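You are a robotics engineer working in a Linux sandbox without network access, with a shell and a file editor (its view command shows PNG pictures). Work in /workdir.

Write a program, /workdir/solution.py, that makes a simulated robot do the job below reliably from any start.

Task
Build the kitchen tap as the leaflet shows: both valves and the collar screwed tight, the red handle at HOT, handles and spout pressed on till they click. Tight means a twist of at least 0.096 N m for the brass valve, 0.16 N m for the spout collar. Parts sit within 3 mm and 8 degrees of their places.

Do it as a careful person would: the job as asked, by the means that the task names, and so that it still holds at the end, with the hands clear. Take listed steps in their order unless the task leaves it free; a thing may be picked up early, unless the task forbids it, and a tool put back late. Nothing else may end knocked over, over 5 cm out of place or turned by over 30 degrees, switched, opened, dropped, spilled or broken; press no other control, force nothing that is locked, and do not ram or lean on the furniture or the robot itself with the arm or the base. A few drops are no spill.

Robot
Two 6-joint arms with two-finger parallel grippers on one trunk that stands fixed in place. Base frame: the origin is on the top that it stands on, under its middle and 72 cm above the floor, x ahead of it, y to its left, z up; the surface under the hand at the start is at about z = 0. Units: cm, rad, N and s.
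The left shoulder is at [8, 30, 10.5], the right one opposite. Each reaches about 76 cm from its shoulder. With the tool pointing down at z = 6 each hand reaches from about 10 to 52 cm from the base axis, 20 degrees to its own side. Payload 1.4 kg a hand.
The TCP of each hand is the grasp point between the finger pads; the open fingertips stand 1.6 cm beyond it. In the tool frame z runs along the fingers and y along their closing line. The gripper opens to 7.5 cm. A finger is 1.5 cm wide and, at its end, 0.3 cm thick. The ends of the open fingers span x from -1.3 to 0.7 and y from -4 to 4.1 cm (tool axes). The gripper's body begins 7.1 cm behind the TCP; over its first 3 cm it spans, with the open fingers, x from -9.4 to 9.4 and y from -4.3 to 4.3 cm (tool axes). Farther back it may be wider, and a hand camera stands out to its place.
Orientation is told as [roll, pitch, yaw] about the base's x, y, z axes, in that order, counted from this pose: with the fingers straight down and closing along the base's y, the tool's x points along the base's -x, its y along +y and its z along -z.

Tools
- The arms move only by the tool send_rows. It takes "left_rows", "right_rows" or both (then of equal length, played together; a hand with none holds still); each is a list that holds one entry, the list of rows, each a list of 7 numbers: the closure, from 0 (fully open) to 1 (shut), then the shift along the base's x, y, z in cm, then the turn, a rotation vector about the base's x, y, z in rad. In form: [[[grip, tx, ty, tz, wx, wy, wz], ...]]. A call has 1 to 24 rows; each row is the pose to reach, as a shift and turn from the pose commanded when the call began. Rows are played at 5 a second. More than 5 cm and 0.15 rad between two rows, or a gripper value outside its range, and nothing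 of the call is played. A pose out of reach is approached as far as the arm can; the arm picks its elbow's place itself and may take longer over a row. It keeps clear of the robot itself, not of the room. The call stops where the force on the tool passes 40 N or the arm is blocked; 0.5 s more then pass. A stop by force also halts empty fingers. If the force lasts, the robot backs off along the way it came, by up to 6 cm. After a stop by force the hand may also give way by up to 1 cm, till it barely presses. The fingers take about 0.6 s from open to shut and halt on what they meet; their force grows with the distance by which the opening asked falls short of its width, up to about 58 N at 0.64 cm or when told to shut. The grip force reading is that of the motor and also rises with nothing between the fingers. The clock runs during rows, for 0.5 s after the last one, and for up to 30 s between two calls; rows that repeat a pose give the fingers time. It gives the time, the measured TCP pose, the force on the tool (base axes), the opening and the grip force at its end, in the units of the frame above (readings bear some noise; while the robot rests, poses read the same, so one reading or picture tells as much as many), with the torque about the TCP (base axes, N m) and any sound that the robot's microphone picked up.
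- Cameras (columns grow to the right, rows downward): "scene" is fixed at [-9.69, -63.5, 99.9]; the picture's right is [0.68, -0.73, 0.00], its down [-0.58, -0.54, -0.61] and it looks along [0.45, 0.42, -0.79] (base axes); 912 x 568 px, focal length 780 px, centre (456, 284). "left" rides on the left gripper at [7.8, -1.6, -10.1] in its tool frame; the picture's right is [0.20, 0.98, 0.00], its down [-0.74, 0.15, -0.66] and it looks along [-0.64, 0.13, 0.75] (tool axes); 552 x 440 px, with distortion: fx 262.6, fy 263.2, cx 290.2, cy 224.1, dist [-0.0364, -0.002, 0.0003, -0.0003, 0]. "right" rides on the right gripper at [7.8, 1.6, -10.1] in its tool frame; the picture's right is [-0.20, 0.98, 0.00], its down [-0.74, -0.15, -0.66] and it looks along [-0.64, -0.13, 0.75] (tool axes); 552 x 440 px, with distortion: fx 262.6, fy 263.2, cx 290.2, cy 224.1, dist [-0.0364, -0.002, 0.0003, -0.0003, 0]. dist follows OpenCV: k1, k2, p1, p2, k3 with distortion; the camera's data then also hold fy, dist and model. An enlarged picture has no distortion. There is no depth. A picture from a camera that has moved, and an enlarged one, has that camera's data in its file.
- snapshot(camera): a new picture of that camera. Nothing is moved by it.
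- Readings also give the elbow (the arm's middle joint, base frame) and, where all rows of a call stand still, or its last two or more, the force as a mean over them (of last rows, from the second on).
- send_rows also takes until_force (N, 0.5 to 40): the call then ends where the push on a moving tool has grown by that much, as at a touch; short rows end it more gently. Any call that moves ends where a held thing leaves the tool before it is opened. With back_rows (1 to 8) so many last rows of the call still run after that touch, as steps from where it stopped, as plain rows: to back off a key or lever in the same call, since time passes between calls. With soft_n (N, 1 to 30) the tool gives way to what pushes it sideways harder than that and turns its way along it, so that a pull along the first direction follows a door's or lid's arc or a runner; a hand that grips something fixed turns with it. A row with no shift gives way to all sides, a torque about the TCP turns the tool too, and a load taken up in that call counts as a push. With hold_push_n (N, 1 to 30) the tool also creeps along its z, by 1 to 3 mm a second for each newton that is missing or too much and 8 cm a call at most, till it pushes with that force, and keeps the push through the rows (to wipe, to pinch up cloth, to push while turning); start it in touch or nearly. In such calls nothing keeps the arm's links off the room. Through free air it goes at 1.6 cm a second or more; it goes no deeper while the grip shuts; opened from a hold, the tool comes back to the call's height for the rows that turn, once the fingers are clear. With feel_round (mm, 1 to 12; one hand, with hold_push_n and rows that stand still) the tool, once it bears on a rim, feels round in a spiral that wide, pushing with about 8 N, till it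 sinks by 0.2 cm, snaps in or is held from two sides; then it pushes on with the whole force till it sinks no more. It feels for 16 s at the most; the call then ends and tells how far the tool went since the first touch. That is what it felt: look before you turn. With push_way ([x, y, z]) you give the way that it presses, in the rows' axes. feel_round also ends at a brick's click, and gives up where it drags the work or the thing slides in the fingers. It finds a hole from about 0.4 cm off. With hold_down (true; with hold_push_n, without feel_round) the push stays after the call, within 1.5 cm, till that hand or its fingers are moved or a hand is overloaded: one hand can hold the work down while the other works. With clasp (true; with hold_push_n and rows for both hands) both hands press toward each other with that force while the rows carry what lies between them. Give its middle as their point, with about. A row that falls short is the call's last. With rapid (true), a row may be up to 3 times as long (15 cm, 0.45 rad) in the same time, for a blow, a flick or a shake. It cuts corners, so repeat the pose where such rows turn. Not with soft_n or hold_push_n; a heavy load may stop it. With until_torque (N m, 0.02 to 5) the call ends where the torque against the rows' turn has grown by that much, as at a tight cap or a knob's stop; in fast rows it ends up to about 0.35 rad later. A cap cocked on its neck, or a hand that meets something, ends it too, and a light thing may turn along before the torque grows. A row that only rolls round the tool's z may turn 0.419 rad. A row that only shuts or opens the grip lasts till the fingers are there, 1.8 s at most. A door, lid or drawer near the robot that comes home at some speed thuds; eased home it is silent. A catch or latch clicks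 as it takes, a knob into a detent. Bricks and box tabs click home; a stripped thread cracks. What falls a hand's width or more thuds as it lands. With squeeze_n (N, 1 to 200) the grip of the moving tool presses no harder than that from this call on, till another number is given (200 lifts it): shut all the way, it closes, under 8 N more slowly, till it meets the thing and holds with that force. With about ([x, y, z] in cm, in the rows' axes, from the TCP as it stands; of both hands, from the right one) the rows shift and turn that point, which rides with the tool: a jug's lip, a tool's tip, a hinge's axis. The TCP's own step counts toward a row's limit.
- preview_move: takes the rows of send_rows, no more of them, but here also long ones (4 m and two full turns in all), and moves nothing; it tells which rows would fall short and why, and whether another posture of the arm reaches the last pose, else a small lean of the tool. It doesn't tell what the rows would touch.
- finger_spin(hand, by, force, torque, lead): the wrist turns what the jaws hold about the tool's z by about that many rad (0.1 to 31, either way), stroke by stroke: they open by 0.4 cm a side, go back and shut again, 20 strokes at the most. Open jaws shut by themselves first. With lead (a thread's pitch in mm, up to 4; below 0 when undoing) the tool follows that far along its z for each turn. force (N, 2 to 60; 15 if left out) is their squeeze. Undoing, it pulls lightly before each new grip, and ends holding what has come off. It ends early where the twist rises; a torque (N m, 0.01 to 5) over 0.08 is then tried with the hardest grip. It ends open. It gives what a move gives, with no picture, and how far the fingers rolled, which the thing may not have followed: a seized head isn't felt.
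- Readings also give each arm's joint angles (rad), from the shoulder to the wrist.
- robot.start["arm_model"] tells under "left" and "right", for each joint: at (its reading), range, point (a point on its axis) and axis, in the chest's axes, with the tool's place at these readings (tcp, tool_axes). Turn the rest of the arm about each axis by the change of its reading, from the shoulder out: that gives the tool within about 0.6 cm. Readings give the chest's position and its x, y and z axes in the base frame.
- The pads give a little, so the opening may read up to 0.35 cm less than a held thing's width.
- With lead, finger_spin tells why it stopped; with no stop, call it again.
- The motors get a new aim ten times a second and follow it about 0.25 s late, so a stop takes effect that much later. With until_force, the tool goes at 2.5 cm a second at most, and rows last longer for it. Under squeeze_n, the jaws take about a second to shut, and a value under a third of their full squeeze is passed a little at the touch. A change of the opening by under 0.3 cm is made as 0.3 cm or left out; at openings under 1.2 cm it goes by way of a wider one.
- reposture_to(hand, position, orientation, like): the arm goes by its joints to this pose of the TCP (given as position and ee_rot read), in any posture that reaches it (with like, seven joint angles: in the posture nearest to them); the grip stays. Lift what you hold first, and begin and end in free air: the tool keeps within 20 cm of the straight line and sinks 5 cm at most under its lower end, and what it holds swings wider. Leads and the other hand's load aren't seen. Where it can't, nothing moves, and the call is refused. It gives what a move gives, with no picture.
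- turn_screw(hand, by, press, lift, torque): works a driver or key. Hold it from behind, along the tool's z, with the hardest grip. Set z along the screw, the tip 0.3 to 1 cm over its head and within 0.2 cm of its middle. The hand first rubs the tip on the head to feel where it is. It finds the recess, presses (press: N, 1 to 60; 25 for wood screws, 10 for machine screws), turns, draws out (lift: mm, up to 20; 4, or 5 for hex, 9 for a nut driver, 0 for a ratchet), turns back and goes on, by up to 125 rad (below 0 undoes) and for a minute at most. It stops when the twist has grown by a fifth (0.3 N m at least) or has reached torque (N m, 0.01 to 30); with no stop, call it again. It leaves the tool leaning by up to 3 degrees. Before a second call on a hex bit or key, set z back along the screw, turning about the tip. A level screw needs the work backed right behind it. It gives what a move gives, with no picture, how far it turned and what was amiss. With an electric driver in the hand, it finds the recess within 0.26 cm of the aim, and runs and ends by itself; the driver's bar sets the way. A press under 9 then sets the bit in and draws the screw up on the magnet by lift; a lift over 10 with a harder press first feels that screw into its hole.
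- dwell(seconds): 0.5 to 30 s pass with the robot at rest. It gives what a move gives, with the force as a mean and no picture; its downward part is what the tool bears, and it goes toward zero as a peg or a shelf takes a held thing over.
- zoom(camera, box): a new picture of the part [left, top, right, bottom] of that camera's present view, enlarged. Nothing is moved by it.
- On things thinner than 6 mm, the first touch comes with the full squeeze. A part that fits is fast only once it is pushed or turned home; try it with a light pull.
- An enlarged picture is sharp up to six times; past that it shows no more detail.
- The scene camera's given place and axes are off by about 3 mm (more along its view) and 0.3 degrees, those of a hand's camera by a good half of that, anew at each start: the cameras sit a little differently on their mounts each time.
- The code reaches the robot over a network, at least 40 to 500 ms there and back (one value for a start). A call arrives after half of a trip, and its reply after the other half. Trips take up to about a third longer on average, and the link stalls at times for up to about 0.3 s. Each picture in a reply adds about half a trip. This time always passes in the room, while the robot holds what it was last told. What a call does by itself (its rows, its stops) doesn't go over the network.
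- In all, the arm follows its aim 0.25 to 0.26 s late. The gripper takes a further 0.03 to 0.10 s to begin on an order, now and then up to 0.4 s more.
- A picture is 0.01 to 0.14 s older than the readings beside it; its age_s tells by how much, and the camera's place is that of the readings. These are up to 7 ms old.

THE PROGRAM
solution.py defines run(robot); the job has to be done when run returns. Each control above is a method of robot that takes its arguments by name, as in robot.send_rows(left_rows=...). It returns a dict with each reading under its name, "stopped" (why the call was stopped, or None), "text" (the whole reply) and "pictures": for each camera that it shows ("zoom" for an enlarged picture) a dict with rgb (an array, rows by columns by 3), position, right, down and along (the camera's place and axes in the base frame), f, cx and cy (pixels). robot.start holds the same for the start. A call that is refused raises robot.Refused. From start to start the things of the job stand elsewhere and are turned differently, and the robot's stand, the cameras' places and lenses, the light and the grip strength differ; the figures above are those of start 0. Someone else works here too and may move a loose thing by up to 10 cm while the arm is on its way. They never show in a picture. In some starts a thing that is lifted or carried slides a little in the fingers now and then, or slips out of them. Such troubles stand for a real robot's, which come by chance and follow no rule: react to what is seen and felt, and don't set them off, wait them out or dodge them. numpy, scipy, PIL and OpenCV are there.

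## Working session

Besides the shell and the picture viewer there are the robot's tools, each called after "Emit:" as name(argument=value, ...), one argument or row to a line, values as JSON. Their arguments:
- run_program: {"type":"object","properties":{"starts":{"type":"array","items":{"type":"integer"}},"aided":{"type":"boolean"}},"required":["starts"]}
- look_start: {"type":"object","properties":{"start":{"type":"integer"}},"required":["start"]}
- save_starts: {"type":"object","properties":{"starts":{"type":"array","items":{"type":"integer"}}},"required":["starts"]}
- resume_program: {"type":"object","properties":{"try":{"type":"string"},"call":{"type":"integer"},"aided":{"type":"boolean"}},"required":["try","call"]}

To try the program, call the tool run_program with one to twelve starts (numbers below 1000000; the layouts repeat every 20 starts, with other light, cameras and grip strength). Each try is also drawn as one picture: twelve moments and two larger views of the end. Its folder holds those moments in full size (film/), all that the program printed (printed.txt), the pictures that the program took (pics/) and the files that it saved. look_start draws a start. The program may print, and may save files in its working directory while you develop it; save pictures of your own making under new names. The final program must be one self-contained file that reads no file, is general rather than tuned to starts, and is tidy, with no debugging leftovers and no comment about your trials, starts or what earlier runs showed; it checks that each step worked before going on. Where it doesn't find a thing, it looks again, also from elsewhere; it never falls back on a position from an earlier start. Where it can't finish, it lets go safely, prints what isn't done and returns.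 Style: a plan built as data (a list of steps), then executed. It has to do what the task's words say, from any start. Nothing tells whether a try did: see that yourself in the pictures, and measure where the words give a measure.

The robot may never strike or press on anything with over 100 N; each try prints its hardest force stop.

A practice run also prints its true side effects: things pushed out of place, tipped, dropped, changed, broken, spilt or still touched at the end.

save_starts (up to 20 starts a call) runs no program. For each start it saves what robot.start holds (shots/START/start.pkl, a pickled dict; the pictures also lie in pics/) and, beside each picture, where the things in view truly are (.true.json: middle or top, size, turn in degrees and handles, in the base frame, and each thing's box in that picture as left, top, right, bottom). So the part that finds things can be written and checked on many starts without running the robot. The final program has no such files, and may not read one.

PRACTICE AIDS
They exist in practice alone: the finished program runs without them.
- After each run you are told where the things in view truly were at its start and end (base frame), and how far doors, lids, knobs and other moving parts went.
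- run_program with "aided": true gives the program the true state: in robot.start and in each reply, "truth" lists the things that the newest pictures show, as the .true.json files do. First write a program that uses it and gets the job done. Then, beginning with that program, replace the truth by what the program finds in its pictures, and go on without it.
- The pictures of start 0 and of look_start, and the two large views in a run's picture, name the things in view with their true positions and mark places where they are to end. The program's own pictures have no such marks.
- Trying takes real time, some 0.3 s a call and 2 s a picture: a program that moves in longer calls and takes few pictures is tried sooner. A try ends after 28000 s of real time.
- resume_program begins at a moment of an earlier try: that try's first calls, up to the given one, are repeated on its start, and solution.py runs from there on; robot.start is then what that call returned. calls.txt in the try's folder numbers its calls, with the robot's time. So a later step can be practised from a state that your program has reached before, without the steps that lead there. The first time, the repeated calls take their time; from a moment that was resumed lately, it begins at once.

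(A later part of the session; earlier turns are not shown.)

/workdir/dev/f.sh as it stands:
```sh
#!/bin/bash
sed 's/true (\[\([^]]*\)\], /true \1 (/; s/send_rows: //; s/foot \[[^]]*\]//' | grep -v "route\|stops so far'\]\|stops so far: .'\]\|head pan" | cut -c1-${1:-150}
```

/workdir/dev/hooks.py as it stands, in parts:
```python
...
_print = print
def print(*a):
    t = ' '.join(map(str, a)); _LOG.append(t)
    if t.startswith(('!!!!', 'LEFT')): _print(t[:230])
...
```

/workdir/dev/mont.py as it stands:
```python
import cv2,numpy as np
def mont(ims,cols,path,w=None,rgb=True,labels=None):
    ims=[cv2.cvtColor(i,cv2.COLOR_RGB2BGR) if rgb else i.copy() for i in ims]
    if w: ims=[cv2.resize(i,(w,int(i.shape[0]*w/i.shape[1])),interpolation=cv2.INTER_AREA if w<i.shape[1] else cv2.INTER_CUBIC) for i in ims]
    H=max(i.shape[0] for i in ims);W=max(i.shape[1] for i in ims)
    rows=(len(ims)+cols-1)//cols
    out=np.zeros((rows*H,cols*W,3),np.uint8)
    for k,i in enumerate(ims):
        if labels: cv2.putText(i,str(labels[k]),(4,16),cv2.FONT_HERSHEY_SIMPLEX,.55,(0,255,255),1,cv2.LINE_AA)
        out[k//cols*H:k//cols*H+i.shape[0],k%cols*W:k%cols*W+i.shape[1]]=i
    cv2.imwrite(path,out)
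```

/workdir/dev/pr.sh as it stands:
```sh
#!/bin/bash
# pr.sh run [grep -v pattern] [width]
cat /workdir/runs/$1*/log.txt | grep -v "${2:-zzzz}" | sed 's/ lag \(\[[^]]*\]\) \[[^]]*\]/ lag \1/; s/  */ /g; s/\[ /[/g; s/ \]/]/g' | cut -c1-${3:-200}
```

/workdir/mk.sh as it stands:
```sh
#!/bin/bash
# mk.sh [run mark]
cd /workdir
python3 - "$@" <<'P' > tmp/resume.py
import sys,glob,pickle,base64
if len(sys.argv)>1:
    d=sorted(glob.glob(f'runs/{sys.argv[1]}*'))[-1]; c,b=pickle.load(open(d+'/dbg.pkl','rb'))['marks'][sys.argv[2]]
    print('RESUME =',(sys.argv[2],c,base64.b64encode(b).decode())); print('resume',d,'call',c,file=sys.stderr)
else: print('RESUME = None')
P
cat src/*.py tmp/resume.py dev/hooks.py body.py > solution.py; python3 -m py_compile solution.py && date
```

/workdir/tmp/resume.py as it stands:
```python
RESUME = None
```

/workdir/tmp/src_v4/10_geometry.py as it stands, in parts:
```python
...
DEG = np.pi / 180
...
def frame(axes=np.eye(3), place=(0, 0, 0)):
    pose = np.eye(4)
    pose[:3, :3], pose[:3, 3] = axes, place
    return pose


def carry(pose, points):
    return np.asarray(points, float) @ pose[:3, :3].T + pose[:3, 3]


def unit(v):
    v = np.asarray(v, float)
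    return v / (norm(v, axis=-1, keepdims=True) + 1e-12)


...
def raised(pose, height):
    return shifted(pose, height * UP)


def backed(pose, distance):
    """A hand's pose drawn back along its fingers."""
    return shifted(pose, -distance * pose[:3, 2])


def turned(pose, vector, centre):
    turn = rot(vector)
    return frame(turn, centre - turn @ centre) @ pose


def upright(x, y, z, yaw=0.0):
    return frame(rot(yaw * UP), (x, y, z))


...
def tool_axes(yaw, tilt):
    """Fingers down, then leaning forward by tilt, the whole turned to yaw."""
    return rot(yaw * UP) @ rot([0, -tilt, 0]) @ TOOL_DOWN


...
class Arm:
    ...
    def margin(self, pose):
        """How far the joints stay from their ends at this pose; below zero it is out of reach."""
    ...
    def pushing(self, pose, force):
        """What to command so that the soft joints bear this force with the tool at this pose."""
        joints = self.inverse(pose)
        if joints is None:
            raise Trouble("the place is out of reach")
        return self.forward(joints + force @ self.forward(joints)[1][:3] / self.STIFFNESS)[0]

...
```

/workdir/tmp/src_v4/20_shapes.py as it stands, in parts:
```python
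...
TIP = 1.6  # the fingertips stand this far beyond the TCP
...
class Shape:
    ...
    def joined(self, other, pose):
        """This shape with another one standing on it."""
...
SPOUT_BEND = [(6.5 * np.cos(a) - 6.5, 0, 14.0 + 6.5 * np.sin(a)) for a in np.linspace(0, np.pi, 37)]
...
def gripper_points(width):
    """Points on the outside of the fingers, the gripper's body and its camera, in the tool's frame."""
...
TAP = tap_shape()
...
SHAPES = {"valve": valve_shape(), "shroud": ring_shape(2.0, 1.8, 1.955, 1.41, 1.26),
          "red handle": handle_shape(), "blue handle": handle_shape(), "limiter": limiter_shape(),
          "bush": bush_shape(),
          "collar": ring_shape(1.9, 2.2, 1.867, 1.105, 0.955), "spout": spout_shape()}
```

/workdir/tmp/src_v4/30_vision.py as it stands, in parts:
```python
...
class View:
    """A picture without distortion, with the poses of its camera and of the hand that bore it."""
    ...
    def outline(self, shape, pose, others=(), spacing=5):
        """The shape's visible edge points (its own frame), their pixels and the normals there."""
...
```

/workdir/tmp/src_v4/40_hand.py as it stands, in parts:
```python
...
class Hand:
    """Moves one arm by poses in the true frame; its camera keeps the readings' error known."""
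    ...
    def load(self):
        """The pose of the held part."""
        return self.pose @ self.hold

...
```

```bash
cd /workdir && dev/pr.sh 024_start20 'fit#' | sed -n '/#### step 9/,$p' | dev/f.sh 190 | head -70
```

```text
#### step 9 spout at middle
plan spout middle right tilt 17 pick 2 place -15
[856] locate spout est [32.68 -28.33 3.4] lean 90.0 yaw 167.3 true 33.2, -26.9, 3.4 (-127.0, 90) | r tcp [30.52 -20.77 9.53] yaw 2.4 lag [0.37 -0.09 -0.12] F [-1.3 -0.9 -0.1] w 4.23
[858] locate spout est [33.27 -27.56 3.4] lean 90.0 yaw 168.4 true 33.2, -26.9, 3.4 (-127.0, 90) | r tcp [30.39 -22.49 7.16] yaw -3.8 lag [0.16 0.01 0.18] F [0. -0.3 0.1] w 4.23
[860] locate spout est [33.27 -27.17 3.4] lean 90.0 yaw -178.6 true 33.2, -26.9, 3.4 (-127.0, 90) | r tcp [29.84 -21.79 4.92] yaw 0.4 lag [0.06 0.2 -0.05] F [-0.2 0.6 1.3] w 4.23
[864] locate spout est [33.27 -27. 3.4] lean 90.0 yaw -154.7 true 33.2, -26.9, 3.4 (-127.0, 90) | r tcp [29.55 -21.05 3.93] yaw 1.1 lag [0.05 0.21 -0.03] F [-1.2 0.1 2.1] w 4.23
[869] hold1  spout est [33.25 -27.72 3.49] lean 90.8 yaw -29.7 true 33.2, -27.7, 3.5 (-129.0, 90) | r tcp [29.29 -21.69 3.95] yaw 1.0 lag [0.65 0.71 0.24] F [-1.5 -1. -0.5] 
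[871] hold1  spout est [33.32 -27.44 5.81] lean 90.3 yaw -32.9 true 33.4, -27.3, 5.5 (146.0, 91) | r tcp [29.48 -21.29 6.21] yaw 0.2 lag [0.46 0.31 0.97] F [0.2 -1. -2.4] w 1
[880] hold2  spout est [33.4 -9.57 22.99] lean 1.1 yaw 62.6 true 33.3, -9.7, 22.9 (-29.0, 2) | r tcp [36.03 -4.01 18.89] yaw -13.4 lag [0.67 -0.14 0.75] F [-1.4 0.2 -2.] w 1.
[888] hold2  spout est [33.54 -9.74 23.13] lean 0.6 yaw 64.6 true 33.4, -9.8, 23.1 (-26.0, 2) | r tcp [35.98 -4.04 19.16] yaw -10.7 lag [0.54 -0.14 1.24] F [0.3 0.1 -1.9] w 
[895] hold2  spout est [33.57 -9.89 23.28] lean 0.8 yaw 64.6 true 33.5, -10.0, 23.3 (-27.0, 2) | r tcp [36.03 -4.17 19.33] yaw -10.8 lag [0.43 -0.38 1.1] F [1. 2.1 -2.] w 1.9
[906] circle 0.25  | r tcp [36.06 -4.23 16.39] yaw -11.5 lag [0.1 -0.29 0.04] F [0.5 -1.2 -0.7] w 1.9
[907] lowered short 0.44 [0.1 0.16] | r tcp [36.05 -4.23 16.38] yaw -11.4 lag [0.11 -0.29 -0.35] F [0.5 0.8 1.6] w 1.9
[910] follow 0.92 spout est [33.47 -9.6 20.27] lean 0.0 yaw 62.0 true 33.1, -10.4, 19.7 (-28.0, 6) | r tcp [35.85 -3.82 16.3] yaw -12.1 lag [0.3 0.05 0.08] F [1. -2.4 0.] w 3.4
== mark 9p at call 912
[920] follow 0.76 spout est [33.53 -9.62 20.11] lean 0.0 yaw 62.5 true 33.1, -10.4, 19.7 (-28.0, 6) | r tcp [23.7 -24.94 24.83] yaw 58.2 lag [0.24 0.07 0.25] F [0. 0.1 -1.6] w 7.46
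[937] hold2  spout est [33.58 -9.82 19.75] lean 1.1 yaw 64.7 true 33.2, -10.1, 19.9 (-26.0, 4) | l tcp [36.34 -4.33 17.16] yaw 7.8 lag [-0.14 0.13 1.15] F [0.3 0.7 -1.2] w 1.9
[940] hold2  spout est [29.8 -4.62 19.53] lean 4.0 yaw 1.3 true 29.7, -4.6, 19.6 (-89.0, 4) | l tcp [36.31 -4.18 16.72] yaw -56.1 lag [-0.25 -0.23 1.27] F [-1.5 0.3 -1.3] w 1
[941] push -2.5 | l tcp [36.38 -3.77 16.66] yaw -58.1 lag [0.23 -0.15 1.63] F [-1.4 1.2 1.1] w 1.93
[943] hold2  spout est [30.13 -3.93 19.51] lean 0.7 yaw -1.1 true 30.0, -3.9, 19.5 (-91.0, 1) | l tcp [36.54 -3.87 16.46] yaw -58.3 lag [0.03 -0.13 1.8] F [-1.4 1.2 1.1] w 1.9
[944] push -2.5 | l tcp [36.33 -3.86 16.63] yaw -58.1 lag [0.26 -0.04 1.65] F [-1. 1. 0.1] w 1.93
[946] hold2  spout est [30.13 -3.94 19.51] lean 0.5 yaw -0.8 true 30.0, -3.9, 19.5 (-91.0, 1) | l tcp [36.55 -3.86 16.45] yaw -58.3 lag [0.06 -0.02 1.83] F [-1. 1. 0.1] w 1.9
[947] push -2.5 | l tcp [36.3 -3.91 16.62] yaw -58.0 lag [0.3 -0.01 1.67] F [-0.5 1.6 0.1] w 1.93
[949] hold2  spout est [30.17 -3.93 19.51] lean 0.4 yaw -0.7 true 30.1, -3.9, 19.5 (-91.0, 0) | l tcp [36.57 -3.85 16.45] yaw -58.0 lag [0.09 0.03 1.83] F [-0.5 1.6 0.1] w 1.
[950] push 2.5 | l tcp [36.23 -3.84 16.48] yaw -57.1 lag [0.04 0.27 -1.3] F [-1.9 1.9 3.5] w 1.93
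[952] hold2  spout est [30.09 -4.03 19.45] lean 0.7 yaw -0.1 true 30.0, -4.0, 19.5 (-90.0, 1) | l tcp [36.5 -3.88 16.45] yaw -56.9 lag [-0.19 0.31 -1.16] F [-1.9 1.9 3.5] w 1.
[953] push 7.5 | l tcp [36.23 -3.89 16.48] yaw -56.4 lag [-0.45 0.83 -4.34] F [-3.8 5.2 7.3] w 1.93
[955] hold2  spout est [30.11 -4.07 19.45] lean 0.7 yaw 0.1 true 30.1, -4.1, 19.5 (-90.0, 1) | l tcp [36.54 -3.93 16.43] yaw -56.5 lag [-0.67 0.88 -4.17] F [-3.8 5.2 7.3] w 1
[956] push 12.5 | l tcp [36.3 -3.9 16.45] yaw -56.5 lag [-1.11 1.45 -7.27] F [-4. 4.1 9.6] w 1.92
[958] hold2  spout est [30.14 -3.74 19.52] lean 1.3 yaw -4.5 true 30.1, -4.1, 19.5 (-90.0, 1) | l tcp [36.59 -4.04 16.4] yaw -56.4 lag [-1.33 1.48 -7.12] F [-4. 4.1 9.6] w 1.
[959] push 12.5 | l tcp [36.24 -3.94 16.57] yaw -48.4 lag [-0.87 1.44 -7.45] F [-3.3 3.5 8.9] w 1.92
[961] hold2  spout est [30.08 -4.46 19.46] lean 0.9 yaw 2.7 true 30.1, -4.9, 19.4 (-83.0, 1) | l tcp [36.47 -3.98 16.36] yaw -48.5 lag [-1.09 1.48 -7.29] F [-3.3 3.5 8.9] w 1
[962] push 12.5 | l tcp [36.21 -3.75 16.52] yaw -48.9 lag [-0.82 1.15 -7.34] F [-3.9 2.5 9.6] w 1.92
[964] hold2  spout est [29.97 -4.33 19.4] lean 0.8 yaw 2.3 true 30.0, -4.7, 19.4 (-84.0, 1) | l tcp [36.42 -3.96 16.37] yaw -48.6 lag [-1.08 1.18 -7.16] F [-3.9 2.5 9.6] w 1.9
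[965] push 12.5 | l tcp [36.15 -3.83 16.55] yaw -50.7 lag [-0.7 1.09 -7.28] F [-2.8 1.9 8.6] w 1.93
[967] hold2  spout est [29.92 -4.03 19.37] lean 1.0 yaw 0.3 true 29.9, -4.4, 19.3 (-86.0, 2) | l tcp [36.44 -3.92 16.35] yaw -50.8 lag [-0.94 1.14 -7.15] F [-2.8 1.9 8.6] w 1.9
[968] push 17.5 | l tcp [36.03 -3.78 16.23] yaw -51.4 lag [-1.14 1.65 -9.72] F [-0.2 -0.8 10.8] w 1.92
[970] hold2  spout est [29.75 -3.83 19.25] lean 2.1 yaw -0.9 true 29.7, -4.2, 19.2 (-86.0, 2) | l tcp [36.29 -3.86 16.35] yaw -51.2 lag [-1.39 1.69 -9.55] F [-0.2 -0.8 10.8] 
[971] push 17.5 | l tcp [35.96 -3.82 16.5] yaw -50.5 lag [-1.02 1.69 -9.86] F [0.5 -0.4 10.] w 1.92
[973] hold2  spout est [29.77 -3.79 19.23] lean 2.1 yaw -0.5 true 29.8, -4.2, 19.2 (-86.0, 3) | l tcp [36.29 -3.81 16.33] yaw -50.4 lag [-1.25 1.77 -9.71] F [0.5 -0.4 10.] w 1
 [974] stopped in row 13 (left hand): the arm was blocked; the commanded pose is now the measured one ['stops so far: 1', 'stopped in row 13 (left hand): the arm was blocked; the commanded 
== mark 9x at call 974
!!!! trouble Trouble('the left arm was stopped: stopped in row 13 (left hand): the arm was blocked; the commanded pose is now the measured one') ['perform:1515', 'swivel_and_press:1461', 'pu
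spout at middle: the left arm was stopped: stopped in row 13 (left hand): the arm was blocked; the commanded pose is now the measured one
tap [36.35 -4.18 0.] -0.3468715710820132 [(array([-0. , -0.02, -0.47]), array([0.73, 3.31, -1.75]), array([0.06, -0.1 , 0.15])), (array([0. , 0.02, -0.68]), array([0.91, 2.36, 0.94]), array(
== mark 9+ at call 995
#### step 9 spout at middle
[1003] follow 0.42 spout est [33.83 -9.87 19.77] lean 0.0 yaw 65.6 true 31.0, -8.0, 19.3 (-54.0, 3) | r tcp [24.28 -25.6 24.17] yaw 59.1 lag [0.08 0.38 0.13] F [0. -0.3 -1.7] w 7.46
[1017] hold2  spout est [33.58 -10.11 19.34] lean 1.8 yaw 64.7 true 31.7, -8.8, 19.3 (-44.0, 3) | l tcp [35.86 -4.4 16.67] yaw 9.9 lag [-0.13 0.3 1.75] F [1.2 -2.6 0.2] w 1.9
[1020] hold2  spout est [30.46 -3.87 19.72] lean 3.1 yaw -5.2 true 30.5, -3.0, 19.8 (-103.0, 3) | l tcp [36.26 -4.06 16.63] yaw -53.9 lag [-0.22 -0.2 0.76] F [-4.3 4. 3.5] w 
[1021] push -2.5 | l tcp [35.96 -3.89 16.88] yaw -45.1 lag [0.15 -0.07 1.31] F [-3. 2.2 0.8] w 1.89
[1023] hold2  spout est [30.47 -4.51 19.69] lean 1.8 yaw 2.6 true 30.4, -3.8, 19.7 (-94.0, 2) | l tcp [36.22 -3.98 16.61] yaw -45.3 lag [-0.07 -0.03 1.49] F [-3. 2.2 0.8] w 1
[1024] push -2.5 | l tcp [36.04 -3.83 16.78] yaw -45.4 lag [0.06 -0.14 1.4] F [-2.5 2. 1.4] w 1.89
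[1026] hold2  spout est [30.44 -3.89 19.67] lean 1.4 yaw -1.9 true 30.4, -3.7, 19.7 (-94.0, 1) | l tcp [36.23 -3.91 16.59] yaw -45.5 lag [-0.13 -0.11 1.57] F [-2.5 2. 1.4] w 
[1027] push -2.5 | l tcp [35.89 -3.92 16.74] yaw -40.7 lag [0.21 -0.11 1.41] F [-2.3 4. 0.8] w 1.89
[1029] hold2  spout est [30.34 -4.33 19.58] lean 1.4 yaw 1.5 true 30.3, -4.1, 19.7 (-89.0, 1) | l tcp [36.15 -3.88 16.59] yaw -40.7 lag [0. -0.08 1.58] F [-2.3 4. 0.8] w 1.89
[1030] push 2.5 | l tcp [36.07 -3.79 16.59] yaw -39.9 lag [-0.22 0.2 -1.52] F [-3.4 4.7 5.6] w 1.89
[1032] hold2  spout est [30.46 -4.34 19.67] lean 1.9 yaw 1.6 true 30.5, -4.3, 19.7 (-88.0, 2) | l tcp [36.24 -3.9 16.56] yaw -40.0 lag [-0.43 0.24 -1.35] F [-3.4 4.7 5.6] w 1
[1033] push 2.5 | l tcp [36.04 -3.75 16.7] yaw -40.3 lag [-0.16 0.15 -1.64] F [-3.4 2.7 5.9] w 1.89
[1035] hold2  spout est [30.5 -4. 19.7] lean 1.9 yaw 0.2 true 30.4, -4.2, 19.7 (-88.0, 2) | l tcp [36.23 -3.87 16.54] yaw -40.4 lag [-0.36 0.2 -1.47] F [-3.4 2.7 5.9] w 1.89
[1036] push 7.5 | l tcp [36.02 -3.98 16.56] yaw -40.0 lag [-0.51 0.83 -4.44] F [-3.9 4.5 7.4] w 1.88
[1038] hold2  spout est [30.62 -4.16 19.79] lean 2.8 yaw -0.6 true 30.5, -4.5, 19.8 (-87.0, 2) | l tcp [36.28 -3.98 16.51] yaw -39.8 lag [-0.73 0.84 -4.27] F [-3.9 4.5 7.4] w 
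[1039] push 12.5 | l tcp [36.03 -3.91 16.42] yaw -37.7 lag [-0.86 1.41 -7.03] F [-4.8 6.4 10.6] w 1.89
[1041] hold2  spout est [30.68 -4.26 19.82] lean 3.2 yaw 0.7 true 30.6, -4.8, 19.8 (-84.0, 2) | l tcp [36.4 -4.03 16.44] yaw -37.7 lag [-1.09 1.46 -6.86] F [-4.8 6.4 10.6] w 
[1042] push 17.5 | l tcp [35.94 -3.72 16.33] yaw -37.5 lag [-0.91 1.88 -9.38] F [-3.1 3.3 12.1] w 1.89
[1044] hold2  spout est [30.41 -4.11 19.65] lean 1.8 yaw 1.4 true 30.4, -4.6, 19.6 (-84.0, 1) | l tcp [36.24 -3.9 16.38] yaw -37.5 lag [-1.17 1.94 -9.19] F [-3.1 3.3 12.1] w 
[1045] push 17.5 | l tcp [35.9 -3.72 16.54] yaw -39.1 lag [-0.75 1.71 -9.5] F [-3.5 1.8 12.7] w 1.89
[1047] hold2  spout est [30.21 -3.87 19.47] lean 0.4 yaw -0.9 true 30.2, -4.4, 19.5 (-85.0, 1) | l tcp [36.16 -3.84 16.36] yaw -39.0 lag [-0.98 1.75 -9.36] F [-3.5 1.8 12.7] w
[1048] push 17.5 | l tcp [35.88 -3.7 16.49] yaw -38.2 lag [-0.47 1.62 -9.17] F [-1.8 1.9 13.] w 1.89
[1050] hold2  spout est [30.22 -3.81 19.47] lean 1.4 yaw -0.2 true 30.2, -4.4, 19.5 (-84.0, 2) | l tcp [36.15 -3.76 16.39] yaw -38.2 lag [-0.73 1.69 -9.] F [-1.8 1.9 13.] w 1.
```

View /workdir/runs/024_start20/film.png

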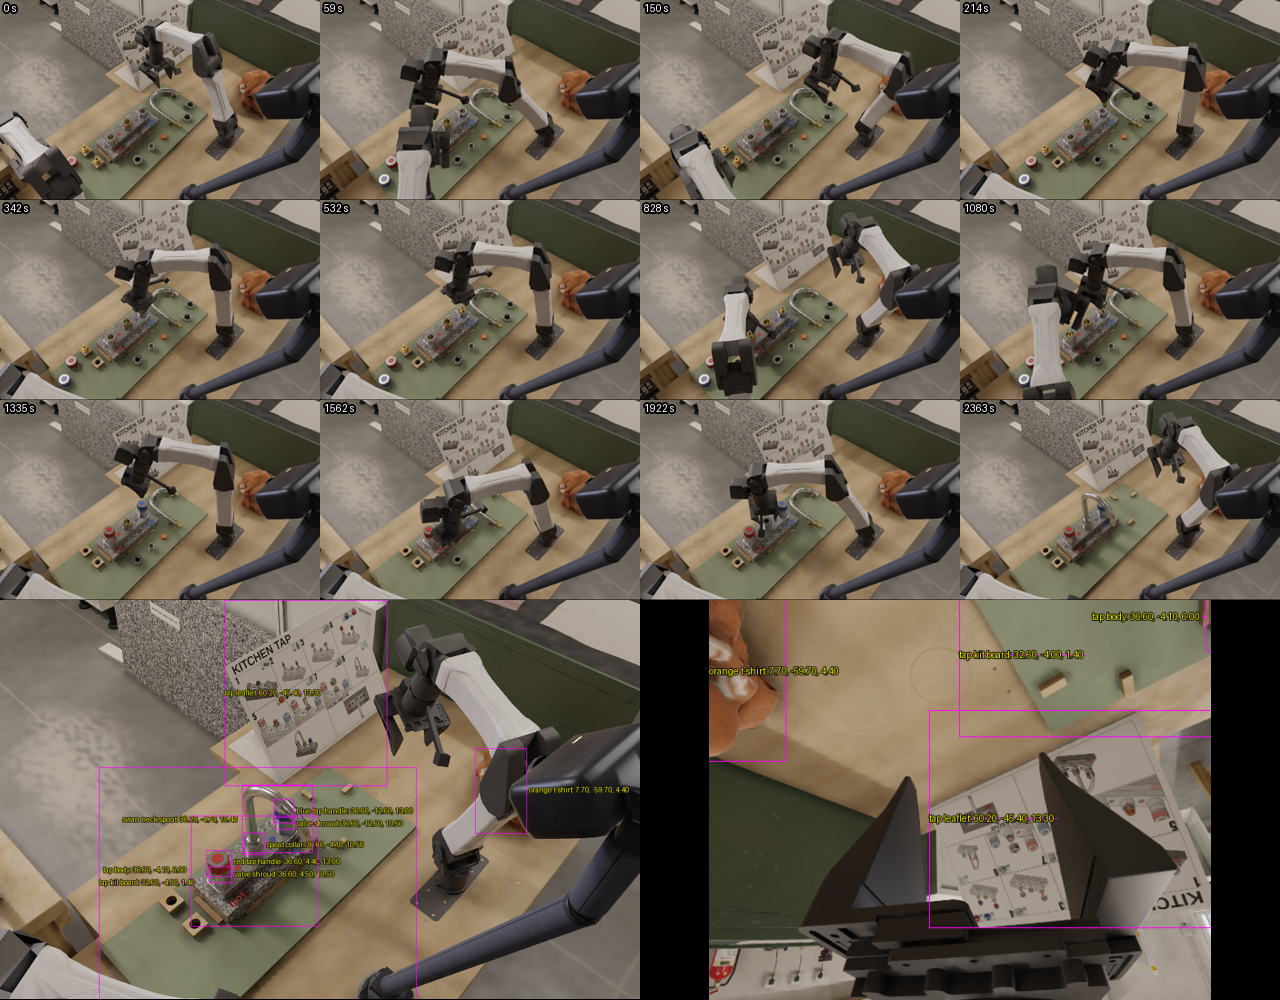

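```bash
cd /workdir && cat > tmp/t50.py <<'E'
import sys; sys.path.insert(0,'/workdir/dev')
from show import *
st=pickle.load(open('/workdir/shots/0/start.pkl','rb'))
class R: start=st
H=[Hand(R,'left'),Hand(R,'right')]
print(H[1].arm.limits)
tap=upright(36.5,-4,0)
def g(phi,tilt,deep=1.2):
    axes=tool_axes(0,tilt*DEG)
    p=np.array([6.5*np.cos(phi*DEG)-6.5,0,14+6.5*np.sin(phi*DEG)])
    return frame(axes,p-(TIP-deep)*axes[:,2])
for h in H:
  for phi in (20,35,50,70,90):
    for tilt in (10,15,20,25,30,35,40):
        m=[h.margin(tap@upright(0,0,9.25,y*DEG)@g(phi,tilt)) for y in (65,45,20,0)]
        mb=h.margin(backed(tap@upright(0,0,9.25,65*DEG)@g(phi,tilt),4)); me=h.margin(backed(tap@upright(0,0,8.6,0)@g(phi,tilt),4))
        P=tap@upright(0,0,9.0,0)@g(phi,tilt)
        f=unit(np.array([36.5,-4,9.])-P[:3,3])*20
        try: a=h.arm.pushing(P,f); lag=a[:3,3]-P[:3,3]; mm=h.margin(a)
        except Trouble: lag=None;mm=None
        if min(m)>-.1: print(h.side,phi,tilt,np.array(m),round(mb,2),round(me,2),'lag20',lag,round(mm,2))
E
python3 tmp/t50.py
```

```text
[[-2.58  3.02]
 [-1.54  2.06]
 [ 0.03  3.05]
 [-1.54  1.54]
 [ 0.03  3.11]
 [-2.06  2.06]]
right 20 30 [ 0.1   0.18  0.13 -0.04] -0.11 -0.3 lag20 [-0.67  0.42 -5.46] -0.05
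right 20 35 [0.25 0.34 0.28 0.1 ] 0.08 -0.07 lag20 [-1.09  0.4  -5.9 ] 0.08
right 20 40 [0.39 0.48 0.42 0.22] 0.24 0.07 lag20 [-1.44  0.38 -6.35] 0.2
right 35 35 [0.18 0.27 0.21 0.  ] -0.01 -0.2 lag20 [-0.66  0.52 -5.63] -0.01
right 35 40 [0.32 0.42 0.35 0.14] 0.16 -0.03 lag20 [-1.04  0.51 -6.08] 0.12
right 50 35 [ 0.11  0.21  0.15 -0.08] -0.1 -1.0 lag20 [-0.22  0.57 -5.29] -0.09
right 50 40 [0.26 0.36 0.29 0.06] 0.09 -0.13 lag20 [-0.61  0.58 -5.74] 0.04
right 70 40 [ 0.2   0.31  0.23 -0.03] 0.01 -0.24 lag20 [-0.06  0.54 -5.21] -0.03
right 90 40 [ 0.17  0.29  0.21 -0.08] -0.03 -0.3 lag20 [ 0.45  0.38 -4.64] -0.07
```

```bash
cd /workdir && cat > tmp/t51.py <<'E'
import sys,re,glob
for d in sorted(glob.glob('/workdir/runs/024_*')):
    L=open(d+'/log.txt').read().split('\n'); step=None; out=[]; last=None
    for l in L:
        if l.startswith('#### step'): step=l.split()[2]
        m=re.match(r'\[(\d+)\]  push ([-\d.]+) \| (.) .*lag \[([^]]*)\] \[[^]]*\] F \[([^]]*)\]',l)
        if m:
            lag=[float(x) for x in m[4].split()];F=[float(x) for x in m[5].split()]
            cur=(step,m[3],float(m[2]),round(sum(x*x for x in lag)**.5,1),F[2])
            if last and last[0]!=step: out.append(last)
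            last=cur
        if 'blocked' in l and 'send_rows' in l: out.append(('BLK',)+(last or ()))
        if 'snap' in l: out.append('snap')
    out.append(last)
    print(d[-2:],*[o if isinstance(o,str) or o is None else ':'.join(map(str,o)) for o in out])
E
python3 tmp/t51.py; grep -h "blocked" runs/0[12]*/log.txt | grep send_rows | cut -c1-200 | sort | uniq | head; grep -l hold_push runs/*/solution.py
```

```text
20 snap 4:l:18.0:5.4:18.1 snap 5:r:18.0:4.6:16.5 7:r:28.0:7.2:23.0 BLK:9:l:17.5:10.1:10.0 snap 9:l:22.5:10.9:21.5
21 snap 4:l:18.0:5.4:16.7 snap 5:r:18.0:4.3:15.2 7:r:28.0:6.7:23.5 BLK:9:l:17.5:10.5:13.0 snap 9:l:17.5:10.5:13.0
22 snap 4:l:18.0:5.0:16.8 snap 5:r:18.0:4.6:16.9 7:r:28.0:7.1:21.9 BLK:9:l:17.5:10.2:13.0 BLK:9:l:12.5:8.1:9.4 BLK:9:l:17.5:10.0:12.7 9:l:17.5:10.0:12.7
23 snap 4:l:18.0:4.9:17.6 snap 5:r:23.0:5.3:21.2 7:r:28.0:6.7:20.9 BLK:9:l:12.5:7.7:9.1 BLK:9:l:12.5:7.6:9.3 snap 9:l:17.5:10.3:13.0
24 snap 4:l:23.0:6.4:20.4 snap 5:r:18.0:4.5:17.4 7:r:28.0:7.2:22.8 BLK:9:l:17.5:10.3:10.9 snap 9:l:17.5:10.3:10.9
25 snap 4:l:23.0:6.4:21.0 snap 5:r:23.0:5.3:20.0 7:r:28.0:6.6:21.3 BLK:9:l:17.5:10.7:11.7 BLK:9:l:12.5:7.9:9.2 BLK:9:l:17.5:10.5:13.3 9:l:17.5:10.5:13.3
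26 snap 4:l:18.0:4.9:16.8 snap 5:r:18.0:4.3:16.5 7:r:28.0:6.9:21.9 BLK:9:l:12.5:7.6:10.5 BLK:9:l:12.5:7.9:8.9 BLK:9:l:12.5:8.1:11.4 9:l:12.5:8.1:11.4
27 snap 4:l:23.0:6.2:21.9 snap 5:r:23.0:5.5:21.8 7:r:28.0:6.8:22.1 BLK:9:l:12.5:7.4:8.7 9:l:12.5:7.4:8.7
28 None
29 snap 4:l:23.0:6.0:22.2 snap 5:r:23.0:5.6:21.8 7:r:28.0:8.1:24.5
30 snap 4:l:23.0:6.2:22.1 snap 5:r:18.0:4.5:17.7 BLK:7:r:33.0:9.4:30.5 7:r:28.0:7.3:28.3 BLK:9:l:12.5:7.6:7.7 BLK:9:l:12.5:7.7:10.2 9:l:12.5:7.7:10.2
31 None
   [1008] send_rows: stopped in row 14 (left hand): the arm was blocked; the commanded pose is now the measured one ['stops so far: 2', 'stopped in row 14 (left hand): the arm was blocked; the command
   [1055] send_rows: stopped in row 13 (left hand): the arm was blocked; the commanded pose is now the measured one ['heard: snap', 'stops so far: 1', 'stopped in row 13 (left hand): the arm was block
   [1065] send_rows: stopped in row 15 (left hand): the arm was blocked; the commanded pose is now the measured one ['heard: snap', 'stops so far: 1', 'stopped in row 15 (left hand): the arm was block
   [1067] send_rows: stopped in row 14 (left hand): the arm was blocked; the commanded pose is now the measured one ['stops so far: 1', 'stopped in row 14 (left hand): the arm was blocked; the command
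   [1071] send_rows: stopped in row 14 (left hand): the arm was blocked; the commanded pose is now the measured one ['stops so far: 3', 'stopped in row 14 (left hand): the arm was blocked; the command
   [1145] send_rows: stopped in row 14 (left hand): the arm was blocked; the commanded pose is now the measured one ['stops so far: 2', 'stopped in row 14 (left hand): the arm was blocked; the command
   [1163] send_rows: stopped in row 3 (left hand): the arm was blocked; the commanded pose is now the measured one ['stops so far: 1', 'stopped in row 3 (left hand): the arm was blocked; the commanded
   [1200] send_rows: stopped in row 3 (left hand): the arm was blocked; the commanded pose is now the measured one ['stops so far: 1', 'stopped in row 3 (left hand): the arm was blocked; the commanded
   [1227] send_rows: stopped in row 14 (left hand): the arm was blocked; the commanded pose is now the measured one ['stops so far: 2', 'stopped in row 14 (left hand): the arm was blocked; the command
   [1231] send_rows: stopped in row 14 (left hand): the arm was blocked; the commanded pose is now the measured one ['stops so far: 2', 'stopped in row 14 (left hand): the arm was blocked; the command
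```

```bash
cd /workdir && dev/pr.sh 024_start22 'fit#' | sed -n '/#### step 9/,$p' | grep -n "push\|mark\|hold2\|blocked" | dev/f.sh 175 | head -28; python3 - <<'E'
import pickle
D=pickle.load(open('/workdir/runs/024_start22/dbg.pkl','rb'))
for c,n,kw,r in D['log']:
    if n=='send_rows' and 'blocked' in r['text']:
        print(c,kw.keys(),[round(x,2) for x in kw['left_rows'][0][-1]],len(kw['left_rows'][0])); print(r['text']); break
E
```

```text
9:[1124] hold2  spout est [34.14 -9.5 23.78] lean 2.3 yaw 65.1 true 34.0, -9.5, 23.8 (-25.0, 2) | r tcp [36.27 -3.55 19.7] yaw -12.6 lag [0.37 -0.1 0.4] F [-0.5 0.2 -1.7] w 1.
10:[1132] hold2  spout est [33.51 -9.93 23.36] lean 0.6 yaw 64.4 true 33.4, -9.9, 23.4 (-25.0, 1) | r tcp [35.85 -3.94 19.42] yaw -12.8 lag [0.36 -0.22 1.02] F [0.5 1.6 -1.8] 
11:[1138] hold2  spout est [33.52 -9.93 23.65] lean 0.5 yaw 64.4 true 33.4, -9.9, 23.7 (-25.0, 1) | r tcp [35.81 -3.94 19.71] yaw -12.6 lag [0.41 -0.02 0.77] F [0.3 -3.1 -4.] 
12:[1143] hold2  spout est [33.54 -9.85 23.1] lean 0.6 yaw 64.3 true 33.5, -9.8, 23.2 (-25.0, 1) | r tcp [35.86 -3.85 19.18] yaw -12.6 lag [0.3 -0.07 0.45] F [0. 1.2 -1.2] w 1
15:== mark 9p at call 1158
18:[1178] hold2  spout est [33.26 -10.03 19.93] lean 4.0 yaw 65.6 true 33.1, -9.9, 20.0 (-25.0, 4) | l tcp [35.85 -4.05 17.2] yaw 8.1 lag [-0. 0.04 0.99] F [1.2 1.1 -0.3] w 1.
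19:[1181] hold2  spout est [29.85 -3.26 19.97] lean 4.0 yaw -0.0 true 29.7, -3.4, 20.1 (-89.0, 4) | l tcp [36.48 -3.49 17.16] yaw -57.8 lag [-0.05 -0.5 1.85] F [1.9 -2.6 -1.7]
20:[1182] push 2.5 | l tcp [36.47 -3.94 16.44] yaw -57.9 lag [-0.11 0.18 -0.68] F [-0.7 0.8 0.5] w 1.92
21:[1184] hold2  spout est [30. -3.75 19.39] lean 1.2 yaw -0.1 true 29.9, -3.9, 19.5 (-89.0, 2) | l tcp [36.45 -3.7 16.48] yaw -56.9 lag [-0.13 0.08 -0.57] F [-0.7 0.8 0.5] w 
22:[1185] push 7.5 | l tcp [36.49 -3.81 16.43] yaw -56.7 lag [-0.85 0.88 -3.58] F [-2.4 2. 4.2] w 1.92
23:[1187] hold2  spout est [29.98 -3.86 19.4] lean 0.9 yaw -0.4 true 29.9, -3.9, 19.5 (-89.0, 1) | l tcp [36.27 -3.65 16.5] yaw -55.8 lag [-0.84 0.8 -3.47] F [-2.4 2. 4.2] w 1
24:[1188] push 12.5 | l tcp [36.39 -3.91 16.5] yaw -55.2 lag [-1.69 1.97 -6.48] F [-2.5 2.5 9.7] w 1.92
25:[1190] hold2  spout est [30.21 -3.95 19.54] lean 0.6 yaw -1.2 true 30.1, -4.0, 19.6 (-90.0, 1) | l tcp [36.44 -3.82 16.47] yaw -55.3 lag [-1.7 1.87 -6.36] F [-2.5 2.5 9.7] 
26:[1191] push 12.5 | l tcp [36.35 -4.08 16.54] yaw -53.4 lag [-1.65 2.09 -6.66] F [-0.6 2.9 9.2] w 1.92
27:[1193] hold2  spout est [30.17 -3.97 19.53] lean 0.6 yaw -1.2 true 30.1, -4.0, 19.5 (-90.0, 0) | l tcp [36.45 -3.91 16.46] yaw -53.4 lag [-1.7 2.01 -6.55] F [-0.6 2.9 9.2] 
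28:[1194] push 12.5 | l tcp [36.31 -3.95 16.53] yaw -50.6 lag [-1.55 1.86 -6.79] F [-0.5 1.1 8.4] w 1.92
29:[1196] hold2  spout est [30.02 -4.02 19.42] lean 0.7 yaw 0.4 true 29.9, -4.1, 19.4 (-89.0, 1) | l tcp [36.33 -3.84 16.45] yaw -50.7 lag [-1.58 1.79 -6.7] F [-0.5 1.1 8.4] w
30:[1197] push 17.5 | l tcp [36.3 -3.97 16.32] yaw -49.8 lag [-2.42 2.81 -9.45] F [-2.1 3.3 13.] w 1.92
31:[1199] hold2  spout est [30.05 -3.79 19.46] lean 0.3 yaw -1.9 true 30.0, -4.0, 19.5 (-90.0, 1) | l tcp [36.38 -3.9 16.43] yaw -49.8 lag [-2.46 2.73 -9.35] F [-2.1 3.3 13.] 
32: [1200] stopped in row 3 (left hand): the arm was blocked; the commanded pose is now the measured one ['stops so far: 1', 'stopped in row 3 (left hand): the arm was blocked
33:== mark 9x at call 1200
34:!!!! trouble Trouble('the left arm was stopped: stopped in row 3 (left hand): the arm was blocked; the commanded pose is now the measured one') ['perform:1515', 'swivel_and
35:spout at middle: the left arm was stopped: stopped in row 3 (left hand): the arm was blocked; the commanded pose is now the measured one
54:== mark 9+ at call 1221
70:[1241] hold2  spout est [31.4 -7.95 19.52] lean 1.2 yaw 38.8 true 31.3, -8.1, 19.5 (-50.0, 2) | l tcp [35.97 -3.81 17.36] yaw -16.8 lag [0.28 -0.04 0.61] F [-0.6 1.9 -0.1] 
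72:[1244] hold2  spout est [29.88 -3.88 19.38] lean 1.1 yaw -0.5 true 29.8, -4.0, 19.5 (-88.0, 2) | l tcp [36.17 -3.59 17.38] yaw -55.9 lag [-0.06 -0.15 1.56] F [1.9 -2.1 -2.9
74:[1245] push 2.5 | l tcp [36.16 -3.77 17.32] yaw -55.7 lag [-0.09 0.36 -1.49] F [-2.5 2.9 2.5] w 1.94
75:[1247] hold2  spout est [29.97 -4.05 19.4] lean 1.2 yaw 1.2 true 29.9, -4.1, 19.4 (-88.0, 1) | l tcp [36.21 -3.55 17.36] yaw -54.8 lag [-0.12 0.25 -1.37] F [-2.5 2.9 2.5] w
1200 dict_keys(['left_rows', 'squeeze_n']) [1.0, 0.09, -0.05, -0.25, -0.01, -0.06, 0.07] 3
time_s: 2496.9
left_position: [37.02, -4.15, 16.45]
left_ee_rot: [0.3, -1.48, -1.065]
left_wrist_force: [0.0, 0.2, 0.2]
left_torque: [0.0, -0.03, 0.02]
left_grip_width: 1.9
left_gripper_force: 54.0
left_joint angles: [0.876, -0.012, 0.0, 2.412, -0.742, 1.684, -0.017]
left_elbow: [7.11, 28.7, 36.9]
right_position: [23.52, -24.69, 25.3]
right_ee_rot: [-0.136, -0.758, 1.159]
right_wrist_force: [0.2, -0.9, 0.1]
right_torque: [0.0, 0.01, -0.01]
right_grip_width: 7.49
right_gripper_force: 0.1
right_joint angles: [-0.101, -0.553, 0.0, 1.775, 1.482, 0.918, -1.056]
right_elbow: [-5.79, -28.8, 33.01]
left joints allow a turn about the tool's z of: [1.92, -1.92]
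chest position: [0.0, 0.0, 10.5]
chest axes: [[1.0, 0.0, 0.0], [0.0, 1.0, 0.0], [0.0, 0.0, 1.0]]
stops so far: 1
stopped in row 3 (left hand): the arm was blocked; the commanded pose is now the measured one
```

```bash
cd /workdir && cat > body.py <<'E'
def run(robot):
    def show(tag, r):
        t = [(x['centre'], x.get('yaw'), x.get('tilt')) for x in r.get('truth', []) if 'swan' in x['name']]
        extra = [l for l in r['text'].split('\n') if not l.startswith(('head pan', 'left_', 'right_', 'chest', 'left joints', 'right joints'))]
        _print(tag, r['left_position'], r['left_ee_rot'], r['left_wrist_force'], r['stopped'], extra, t)
    show('start', robot.dwell(seconds=0.5))
    for n in (13, 17, 21, 25):
        try:
            r = robot.send_rows(left_rows=[[[1.0, 0, 0, 0, 0, 0, 0]] * 24], hold_push_n=n, push_way=[-0.24, 0.27, -0.93])
            show(n, r)
            show('  dwell', robot.dwell(seconds=0.5))
        except robot.Refused as e: _print('refused', e)
E
./mk.sh
```

```text
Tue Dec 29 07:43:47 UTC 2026
```

Emit:
resume_program(
  try="024_start22",
  call=1190,
  aided=true,
)

```text
start 22: the program ran to its end; ended at 2505 s after 9 calls; force stops 0; side effects: faucet body is still touched; faucet spout is still touched; faucet red handle is still touched; picture: runs/026_start22/film.png
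truly, at the start (base frame, cm): valve shroud middle [24.0, -26.8, 2.1], turned -90.0 degrees; valve shroud middle [27.5, -33.2, 2.1], turned -90.0 degrees; flow limiter middle [25.0, -13.0, 1.8], turned -90.0 degrees; spout bush middle [25.0, -5.5, 2.6], turned -90.0 degrees; brass valve middle [35.5, 13.0, 3.9], turned -90.0 degrees; red tap handle middle [42.5, 19.7, 2.7], turned -90.0 degrees; brass valve middle [42.8, 13.0, 3.9], turned -90.0 degrees; blue tap handle middle [38.3, 25.7, 2.7], turned -90.0 degrees; spout collar middle [25.0, 2.0, 2.3], turned -90.0 degrees; swan neck spout middle [33.2, -27.0, 3.4], turned -125.0 degrees; tap leaflet middle [60.0, -44.3, 13.3], turned -88.0 degrees; tap body middle [36.5, -4.0, 6.0], turned -90.0 degrees; tap kit board middle [32.5, -4.0, 1.4], turned -90.0 degrees; vice jaw middle [41.4, 64.0, 9.3], slid to -0.2 (shut -0.2, open 5.5); worktop end piece middle [72.0, 45.0, 19.4], turned 0.0 degrees; vice handle middle [29.3, 64.0, 5.7], turned to 0.0 degrees (shut 0.0, open 4900.0)
truly, at the end (base frame, cm): valve shroud middle [35.8, 4.7, 10.9], turned -70.0 degrees; valve shroud middle [35.8, -12.4, 10.9], turned -53.0 degrees; brass valve middle [35.9, -12.4, 10.5], turned -91.0 degrees; red tap handle middle [35.7, 4.6, 13.4], turned -116.0 degrees; brass valve middle [35.9, 4.6, 10.5], turned -91.0 degrees; blue tap handle middle [35.7, -12.4, 13.4], turned -135.0 degrees; spout collar middle [35.8, -3.9, 10.9], turned -138.0 degrees; swan neck spout middle [28.4, -2.8, 19.1], turned -97.0 degrees; tap body middle [36.2, -3.9, 6.4], turned -90.0 degrees; tap kit board middle [32.5, -4.0, 1.4], turned -90.0 degrees; orange t-shirt middle [7.7, -59.7, 4.4], its own corners (two of the hem, then the upper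 outer ends) [[-1.7, -60.5, 0.3], [8.7, -57.9, 0.2], [-0.4, -72.6, 1.2], [0.8, -53.8, 0.1]], the middle of its top edge [18.7, -62.9, 0.5], 12% lying open; tap leaflet middle [60.0, -44.3, 13.3], turned -88.0 degrees
truly, parts that move: vice jaw slides from -2 (shut) to 55 (open) mm: -2 at the start, -2 to -2 on the way, -2 at the end; vice handle turns from 0 (shut) to 4900 (open) degrees: 0 at the start, 0 to 0 on the way, 0 at the end
start [37.05, -4.0, 16.27] [0.091, -1.266, -1.035] [-1.3, 2.4, 8.4] None ['time_s: 2477.7'] [([30.1, -4.0, 19.6], -90.0, 1)]
13 [37.01, -4.02, 15.98] [0.199, -1.372, -1.14] [-2.4, 3.1, 13.2] None ['time_s: 2483.2'] [([29.9, -3.7, 19.4], -93.0, 1)]
  dwell [37.01, -4.02, 15.98] [0.199, -1.374, -1.142] [-4.3, 3.6, 12.8] None ['time_s: 2484.3'] [([29.9, -3.7, 19.4], -93.0, 1)]
17 [37.12, -4.27, 16.25] [1.515, -1.518, -2.449] [-0.8, 0.5, -0.3] stopped in row 24 (left hand): the arm was blocked; the commanded pose is now the measured one ['time_s: 2490.3', 'stops so far: 1', 'stopped in row 24 (left hand): the arm was blocked; the commanded pose is now the measured one'] [([29.9, -3.2, 19.2], -97.0, 2)]
  dwell [37.13, -4.26, 16.27] [1.515, -1.517, -2.449] [-0.8, 1.6, -0.2] None ['time_s: 2491.4', 'stops so far: 1'] [([29.9, -3.2, 19.2], -97.0, 2)]
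21 [36.2, -3.96, 16.01] [2.696, -1.342, 2.654] [1.4, -11.8, 19.2] None ['time_s: 2496.9', 'stops so far: 1'] [([28.8, -2.9, 19.1], -97.0, 6)]
  dwell [36.2, -3.95, 16.02] [2.698, -1.34, 2.653] [1.5, -10.7, 18.5] None ['time_s: 2498.1', 'stops so far: 1'] [([28.7, -2.9, 19.1], -97.0, 6)]
25 [35.88, -3.91, 16.14] [2.684, -1.318, 2.663] [-2.2, -10.1, 25.2] None ['time_s: 2503.5', 'stops so far: 1'] [([28.4, -2.8, 19.1], -97.0, 7)]
  dwell [35.87, -3.91, 16.15] [2.686, -1.318, 2.661] [-2.9, -10.2, 26.1] None ['time_s: 2504.7', 'stops so far: 1'] [([28.4, -2.8, 19.1], -97.0, 7)]
```

```bash
cd /workdir && cat > tmp/t52.py <<'E'
import sys; sys.path.insert(0,'/workdir/dev')
from show import *
st=pickle.load(open('/workdir/shots/0/start.pkl','rb'))
class R: start=st
H=[Hand(R,'left'),Hand(R,'right')]
tap=upright(36.5,-4,0)
A=TAP
for k,y,z in (('shroud',8.5,9.6),('shroud',-8.5,9.6),('red handle',8.5,11.45),('blue handle',-8.5,11.45),('collar',0,9.4)): A=A.joined(SHAPES[k],upright(0,y,z))
def g(phi,tilt,roll,deep=1.0):
    axes=tool_axes(0,tilt*DEG)
    p=np.array([6.5*np.cos(phi*DEG)-6.5,0,14+6.5*np.sin(phi*DEG)])
    return turned(frame(axes,p-(TIP-deep)*axes[:,2]),roll*DEG*np.array([np.sin(phi*DEG),0,-np.cos(phi*DEG)]),p)
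body=np.array([p for p in gripper_points(2.0) if p[2]<-6])
h=H[1]
for phi in (45,60,75,90):
  for roll in (0,10,20,30):
    for tilt in (10,15,20,25,30,35,40,45):
        G=g(phi,tilt,roll)
        m=[h.margin(tap@upright(0,0,9.25,y*DEG)@G) for y in (65,30,0)]
        mb=[h.margin(raised(tap@upright(0,0,9.25,y*DEG)@G,3)) for y in (65,0)]
        if min(m)<.04: continue
        S=tap@upright(0,0,9.0,0);P=S@G
        cl=np.min(norm(carry(G,body)[:,None]-np.array(SPOUT_BEND)[None],axis=2))-1
        ns=[]
        for y in (65,0):
            S=tap@upright(0,0,9.0,y*DEG);P=S@G
            v=View(dict(rgb=np.zeros((440,552,3),np.uint8),f=263,cx=290,cy=224),P@h.mount,P,2.0)
            ns+=[len(v.outline(A,tap,[(SHAPES['spout'],S)])[0]),len(v.outline(SHAPES['spout'],S)[0])]
        f=unit(np.array([36.5,-4,9.])-P[:3,3])*20
        a=h.arm.pushing(P,f); lag=a[:3,3]-P[:3,3]
        print(phi,roll,tilt,np.array(m),np.array(mb),'clear %.1f'%cl,'n',ns,'lag20 %.1f'%norm(lag),round(h.margin(a),2),'cam',(P@h.mount)[:3,3].round(1))
        if min(mb)>.03: break
E
python3 tmp/t52.py
```

```text
45 0 40 [0.27 0.36 0.07] [ 0.1  -0.17] clear 1.7 n [120, 90, 13, 90] lag20 5.9 0.06 cam [21.9 -2.3 30.8]
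45 0 45 [0.41 0.5  0.2 ] [0.26 0.02] clear 1.2 n [95, 86, 0, 86] lag20 6.4 0.18 cam [21.6 -2.3 29.7]
45 10 40 [0.25 0.37 0.12] [ 0.07 -0.09] clear 1.8 n [121, 103, 38, 103] lag20 6.0 0.1 cam [22.1 -1.2 31.1]
45 10 45 [0.4  0.5  0.22] [0.25 0.04] clear 1.3 n [96, 102, 28, 102] lag20 6.5 0.19 cam [21.9 -1.  30. ]
45 20 35 [0.07 0.26 0.09] [-0.27 -0.13] clear 2.2 n [190, 156, 117, 156] lag20 5.9 0.07 cam [22.8 -0.5 32.6]
45 20 40 [0.24 0.39 0.17] [ 0.06 -0.02] clear 1.8 n [133, 116, 125, 116] lag20 6.2 0.14 cam [22.5 -0.1 31.5]
45 20 45 [0.4  0.51 0.24] [0.24 0.07] clear 1.3 n [98, 111, 131, 111] lag20 6.6 0.21 cam [22.3  0.2 30.4]
45 30 35 [0.06 0.3  0.17] [-0.26 -0.01] clear 2.0 n [240, 173, 197, 173] lag20 6.3 0.14 cam [23.3  0.3 33.1]
45 30 40 [0.24 0.42 0.22] [0.05 0.05] clear 1.5 n [201, 154, 201, 154] lag20 6.5 0.18 cam [23.1  0.8 32.1]
60 0 45 [0.35 0.45 0.13] [ 0.2  -0.07] clear 2.7 n [95, 83, 31, 83] lag20 5.9 0.11 cam [20.3 -2.3 30.7]
60 10 40 [0.16 0.34 0.12] [-0.04 -0.09] clear 3.1 n [126, 97, 34, 97] lag20 5.8 0.1 cam [20.7 -1.7 32.2]
60 10 45 [0.31 0.47 0.21] [0.15 0.04] clear 2.7 n [95, 94, 1, 94] lag20 6.2 0.19 cam [20.4 -1.6 31.1]
60 20 40 [0.12 0.39 0.23] [-0.1   0.06] clear 3.1 n [153, 124, 53, 124] lag20 6.2 0.2 cam [20.9 -1.2 32.6]
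60 20 45 [0.28 0.51 0.31] [0.12 0.15] clear 2.7 n [103, 109, 26, 109] lag20 6.5 0.27 cam [20.7 -0.8 31.5]
60 30 40 [0.1  0.45 0.35] [-0.12  0.2 ] clear 3.0 n [202, 172, 85, 172] lag20 6.8 0.3 cam [21.2 -0.8 33. ]
60 30 45 [0.27 0.56 0.4 ] [0.1  0.26] clear 2.5 n [165, 142, 98, 142] lag20 7.0 0.35 cam [21.  -0.2 32. ]
75 0 45 [0.31 0.41 0.07] [ 0.15 -0.15] clear 3.9 n [105, 74, 59, 74] lag20 5.5 0.05 cam [18.7 -2.3 31.4]
75 10 40 [0.08 0.32 0.12] [-0.13 -0.07] clear 4.3 n [130, 101, 118, 101] lag20 5.5 0.1 cam [19.  -2.3 32.8]
75 10 45 [0.23 0.45 0.22] [0.06 0.05] clear 3.9 n [107, 85, 69, 85] lag20 5.9 0.19 cam [18.8 -2.1 31.7]
75 20 45 [0.17 0.51 0.36] [-0.01  0.22] clear 3.9 n [127, 110, 96, 110] lag20 6.5 0.33 cam [18.9 -2.  32. ]
75 30 45 [0.11 0.58 0.51] [-0.08  0.38] clear 3.8 n [186, 168, 133, 168] lag20 7.3 0.46 cam [19.  -1.9 32.4]
90 10 45 [0.16 0.44 0.22] [-0.01  0.06] clear 5.0 n [114, 67, 124, 67] lag20 5.5 0.2 cam [17.  -2.7 31.9]
90 20 45 [0.04 0.5  0.41] [-0.15  0.27] clear 4.9 n [146, 85, 160, 85] lag20 6.4 0.37 cam [17.  -3.2 32.1]
```

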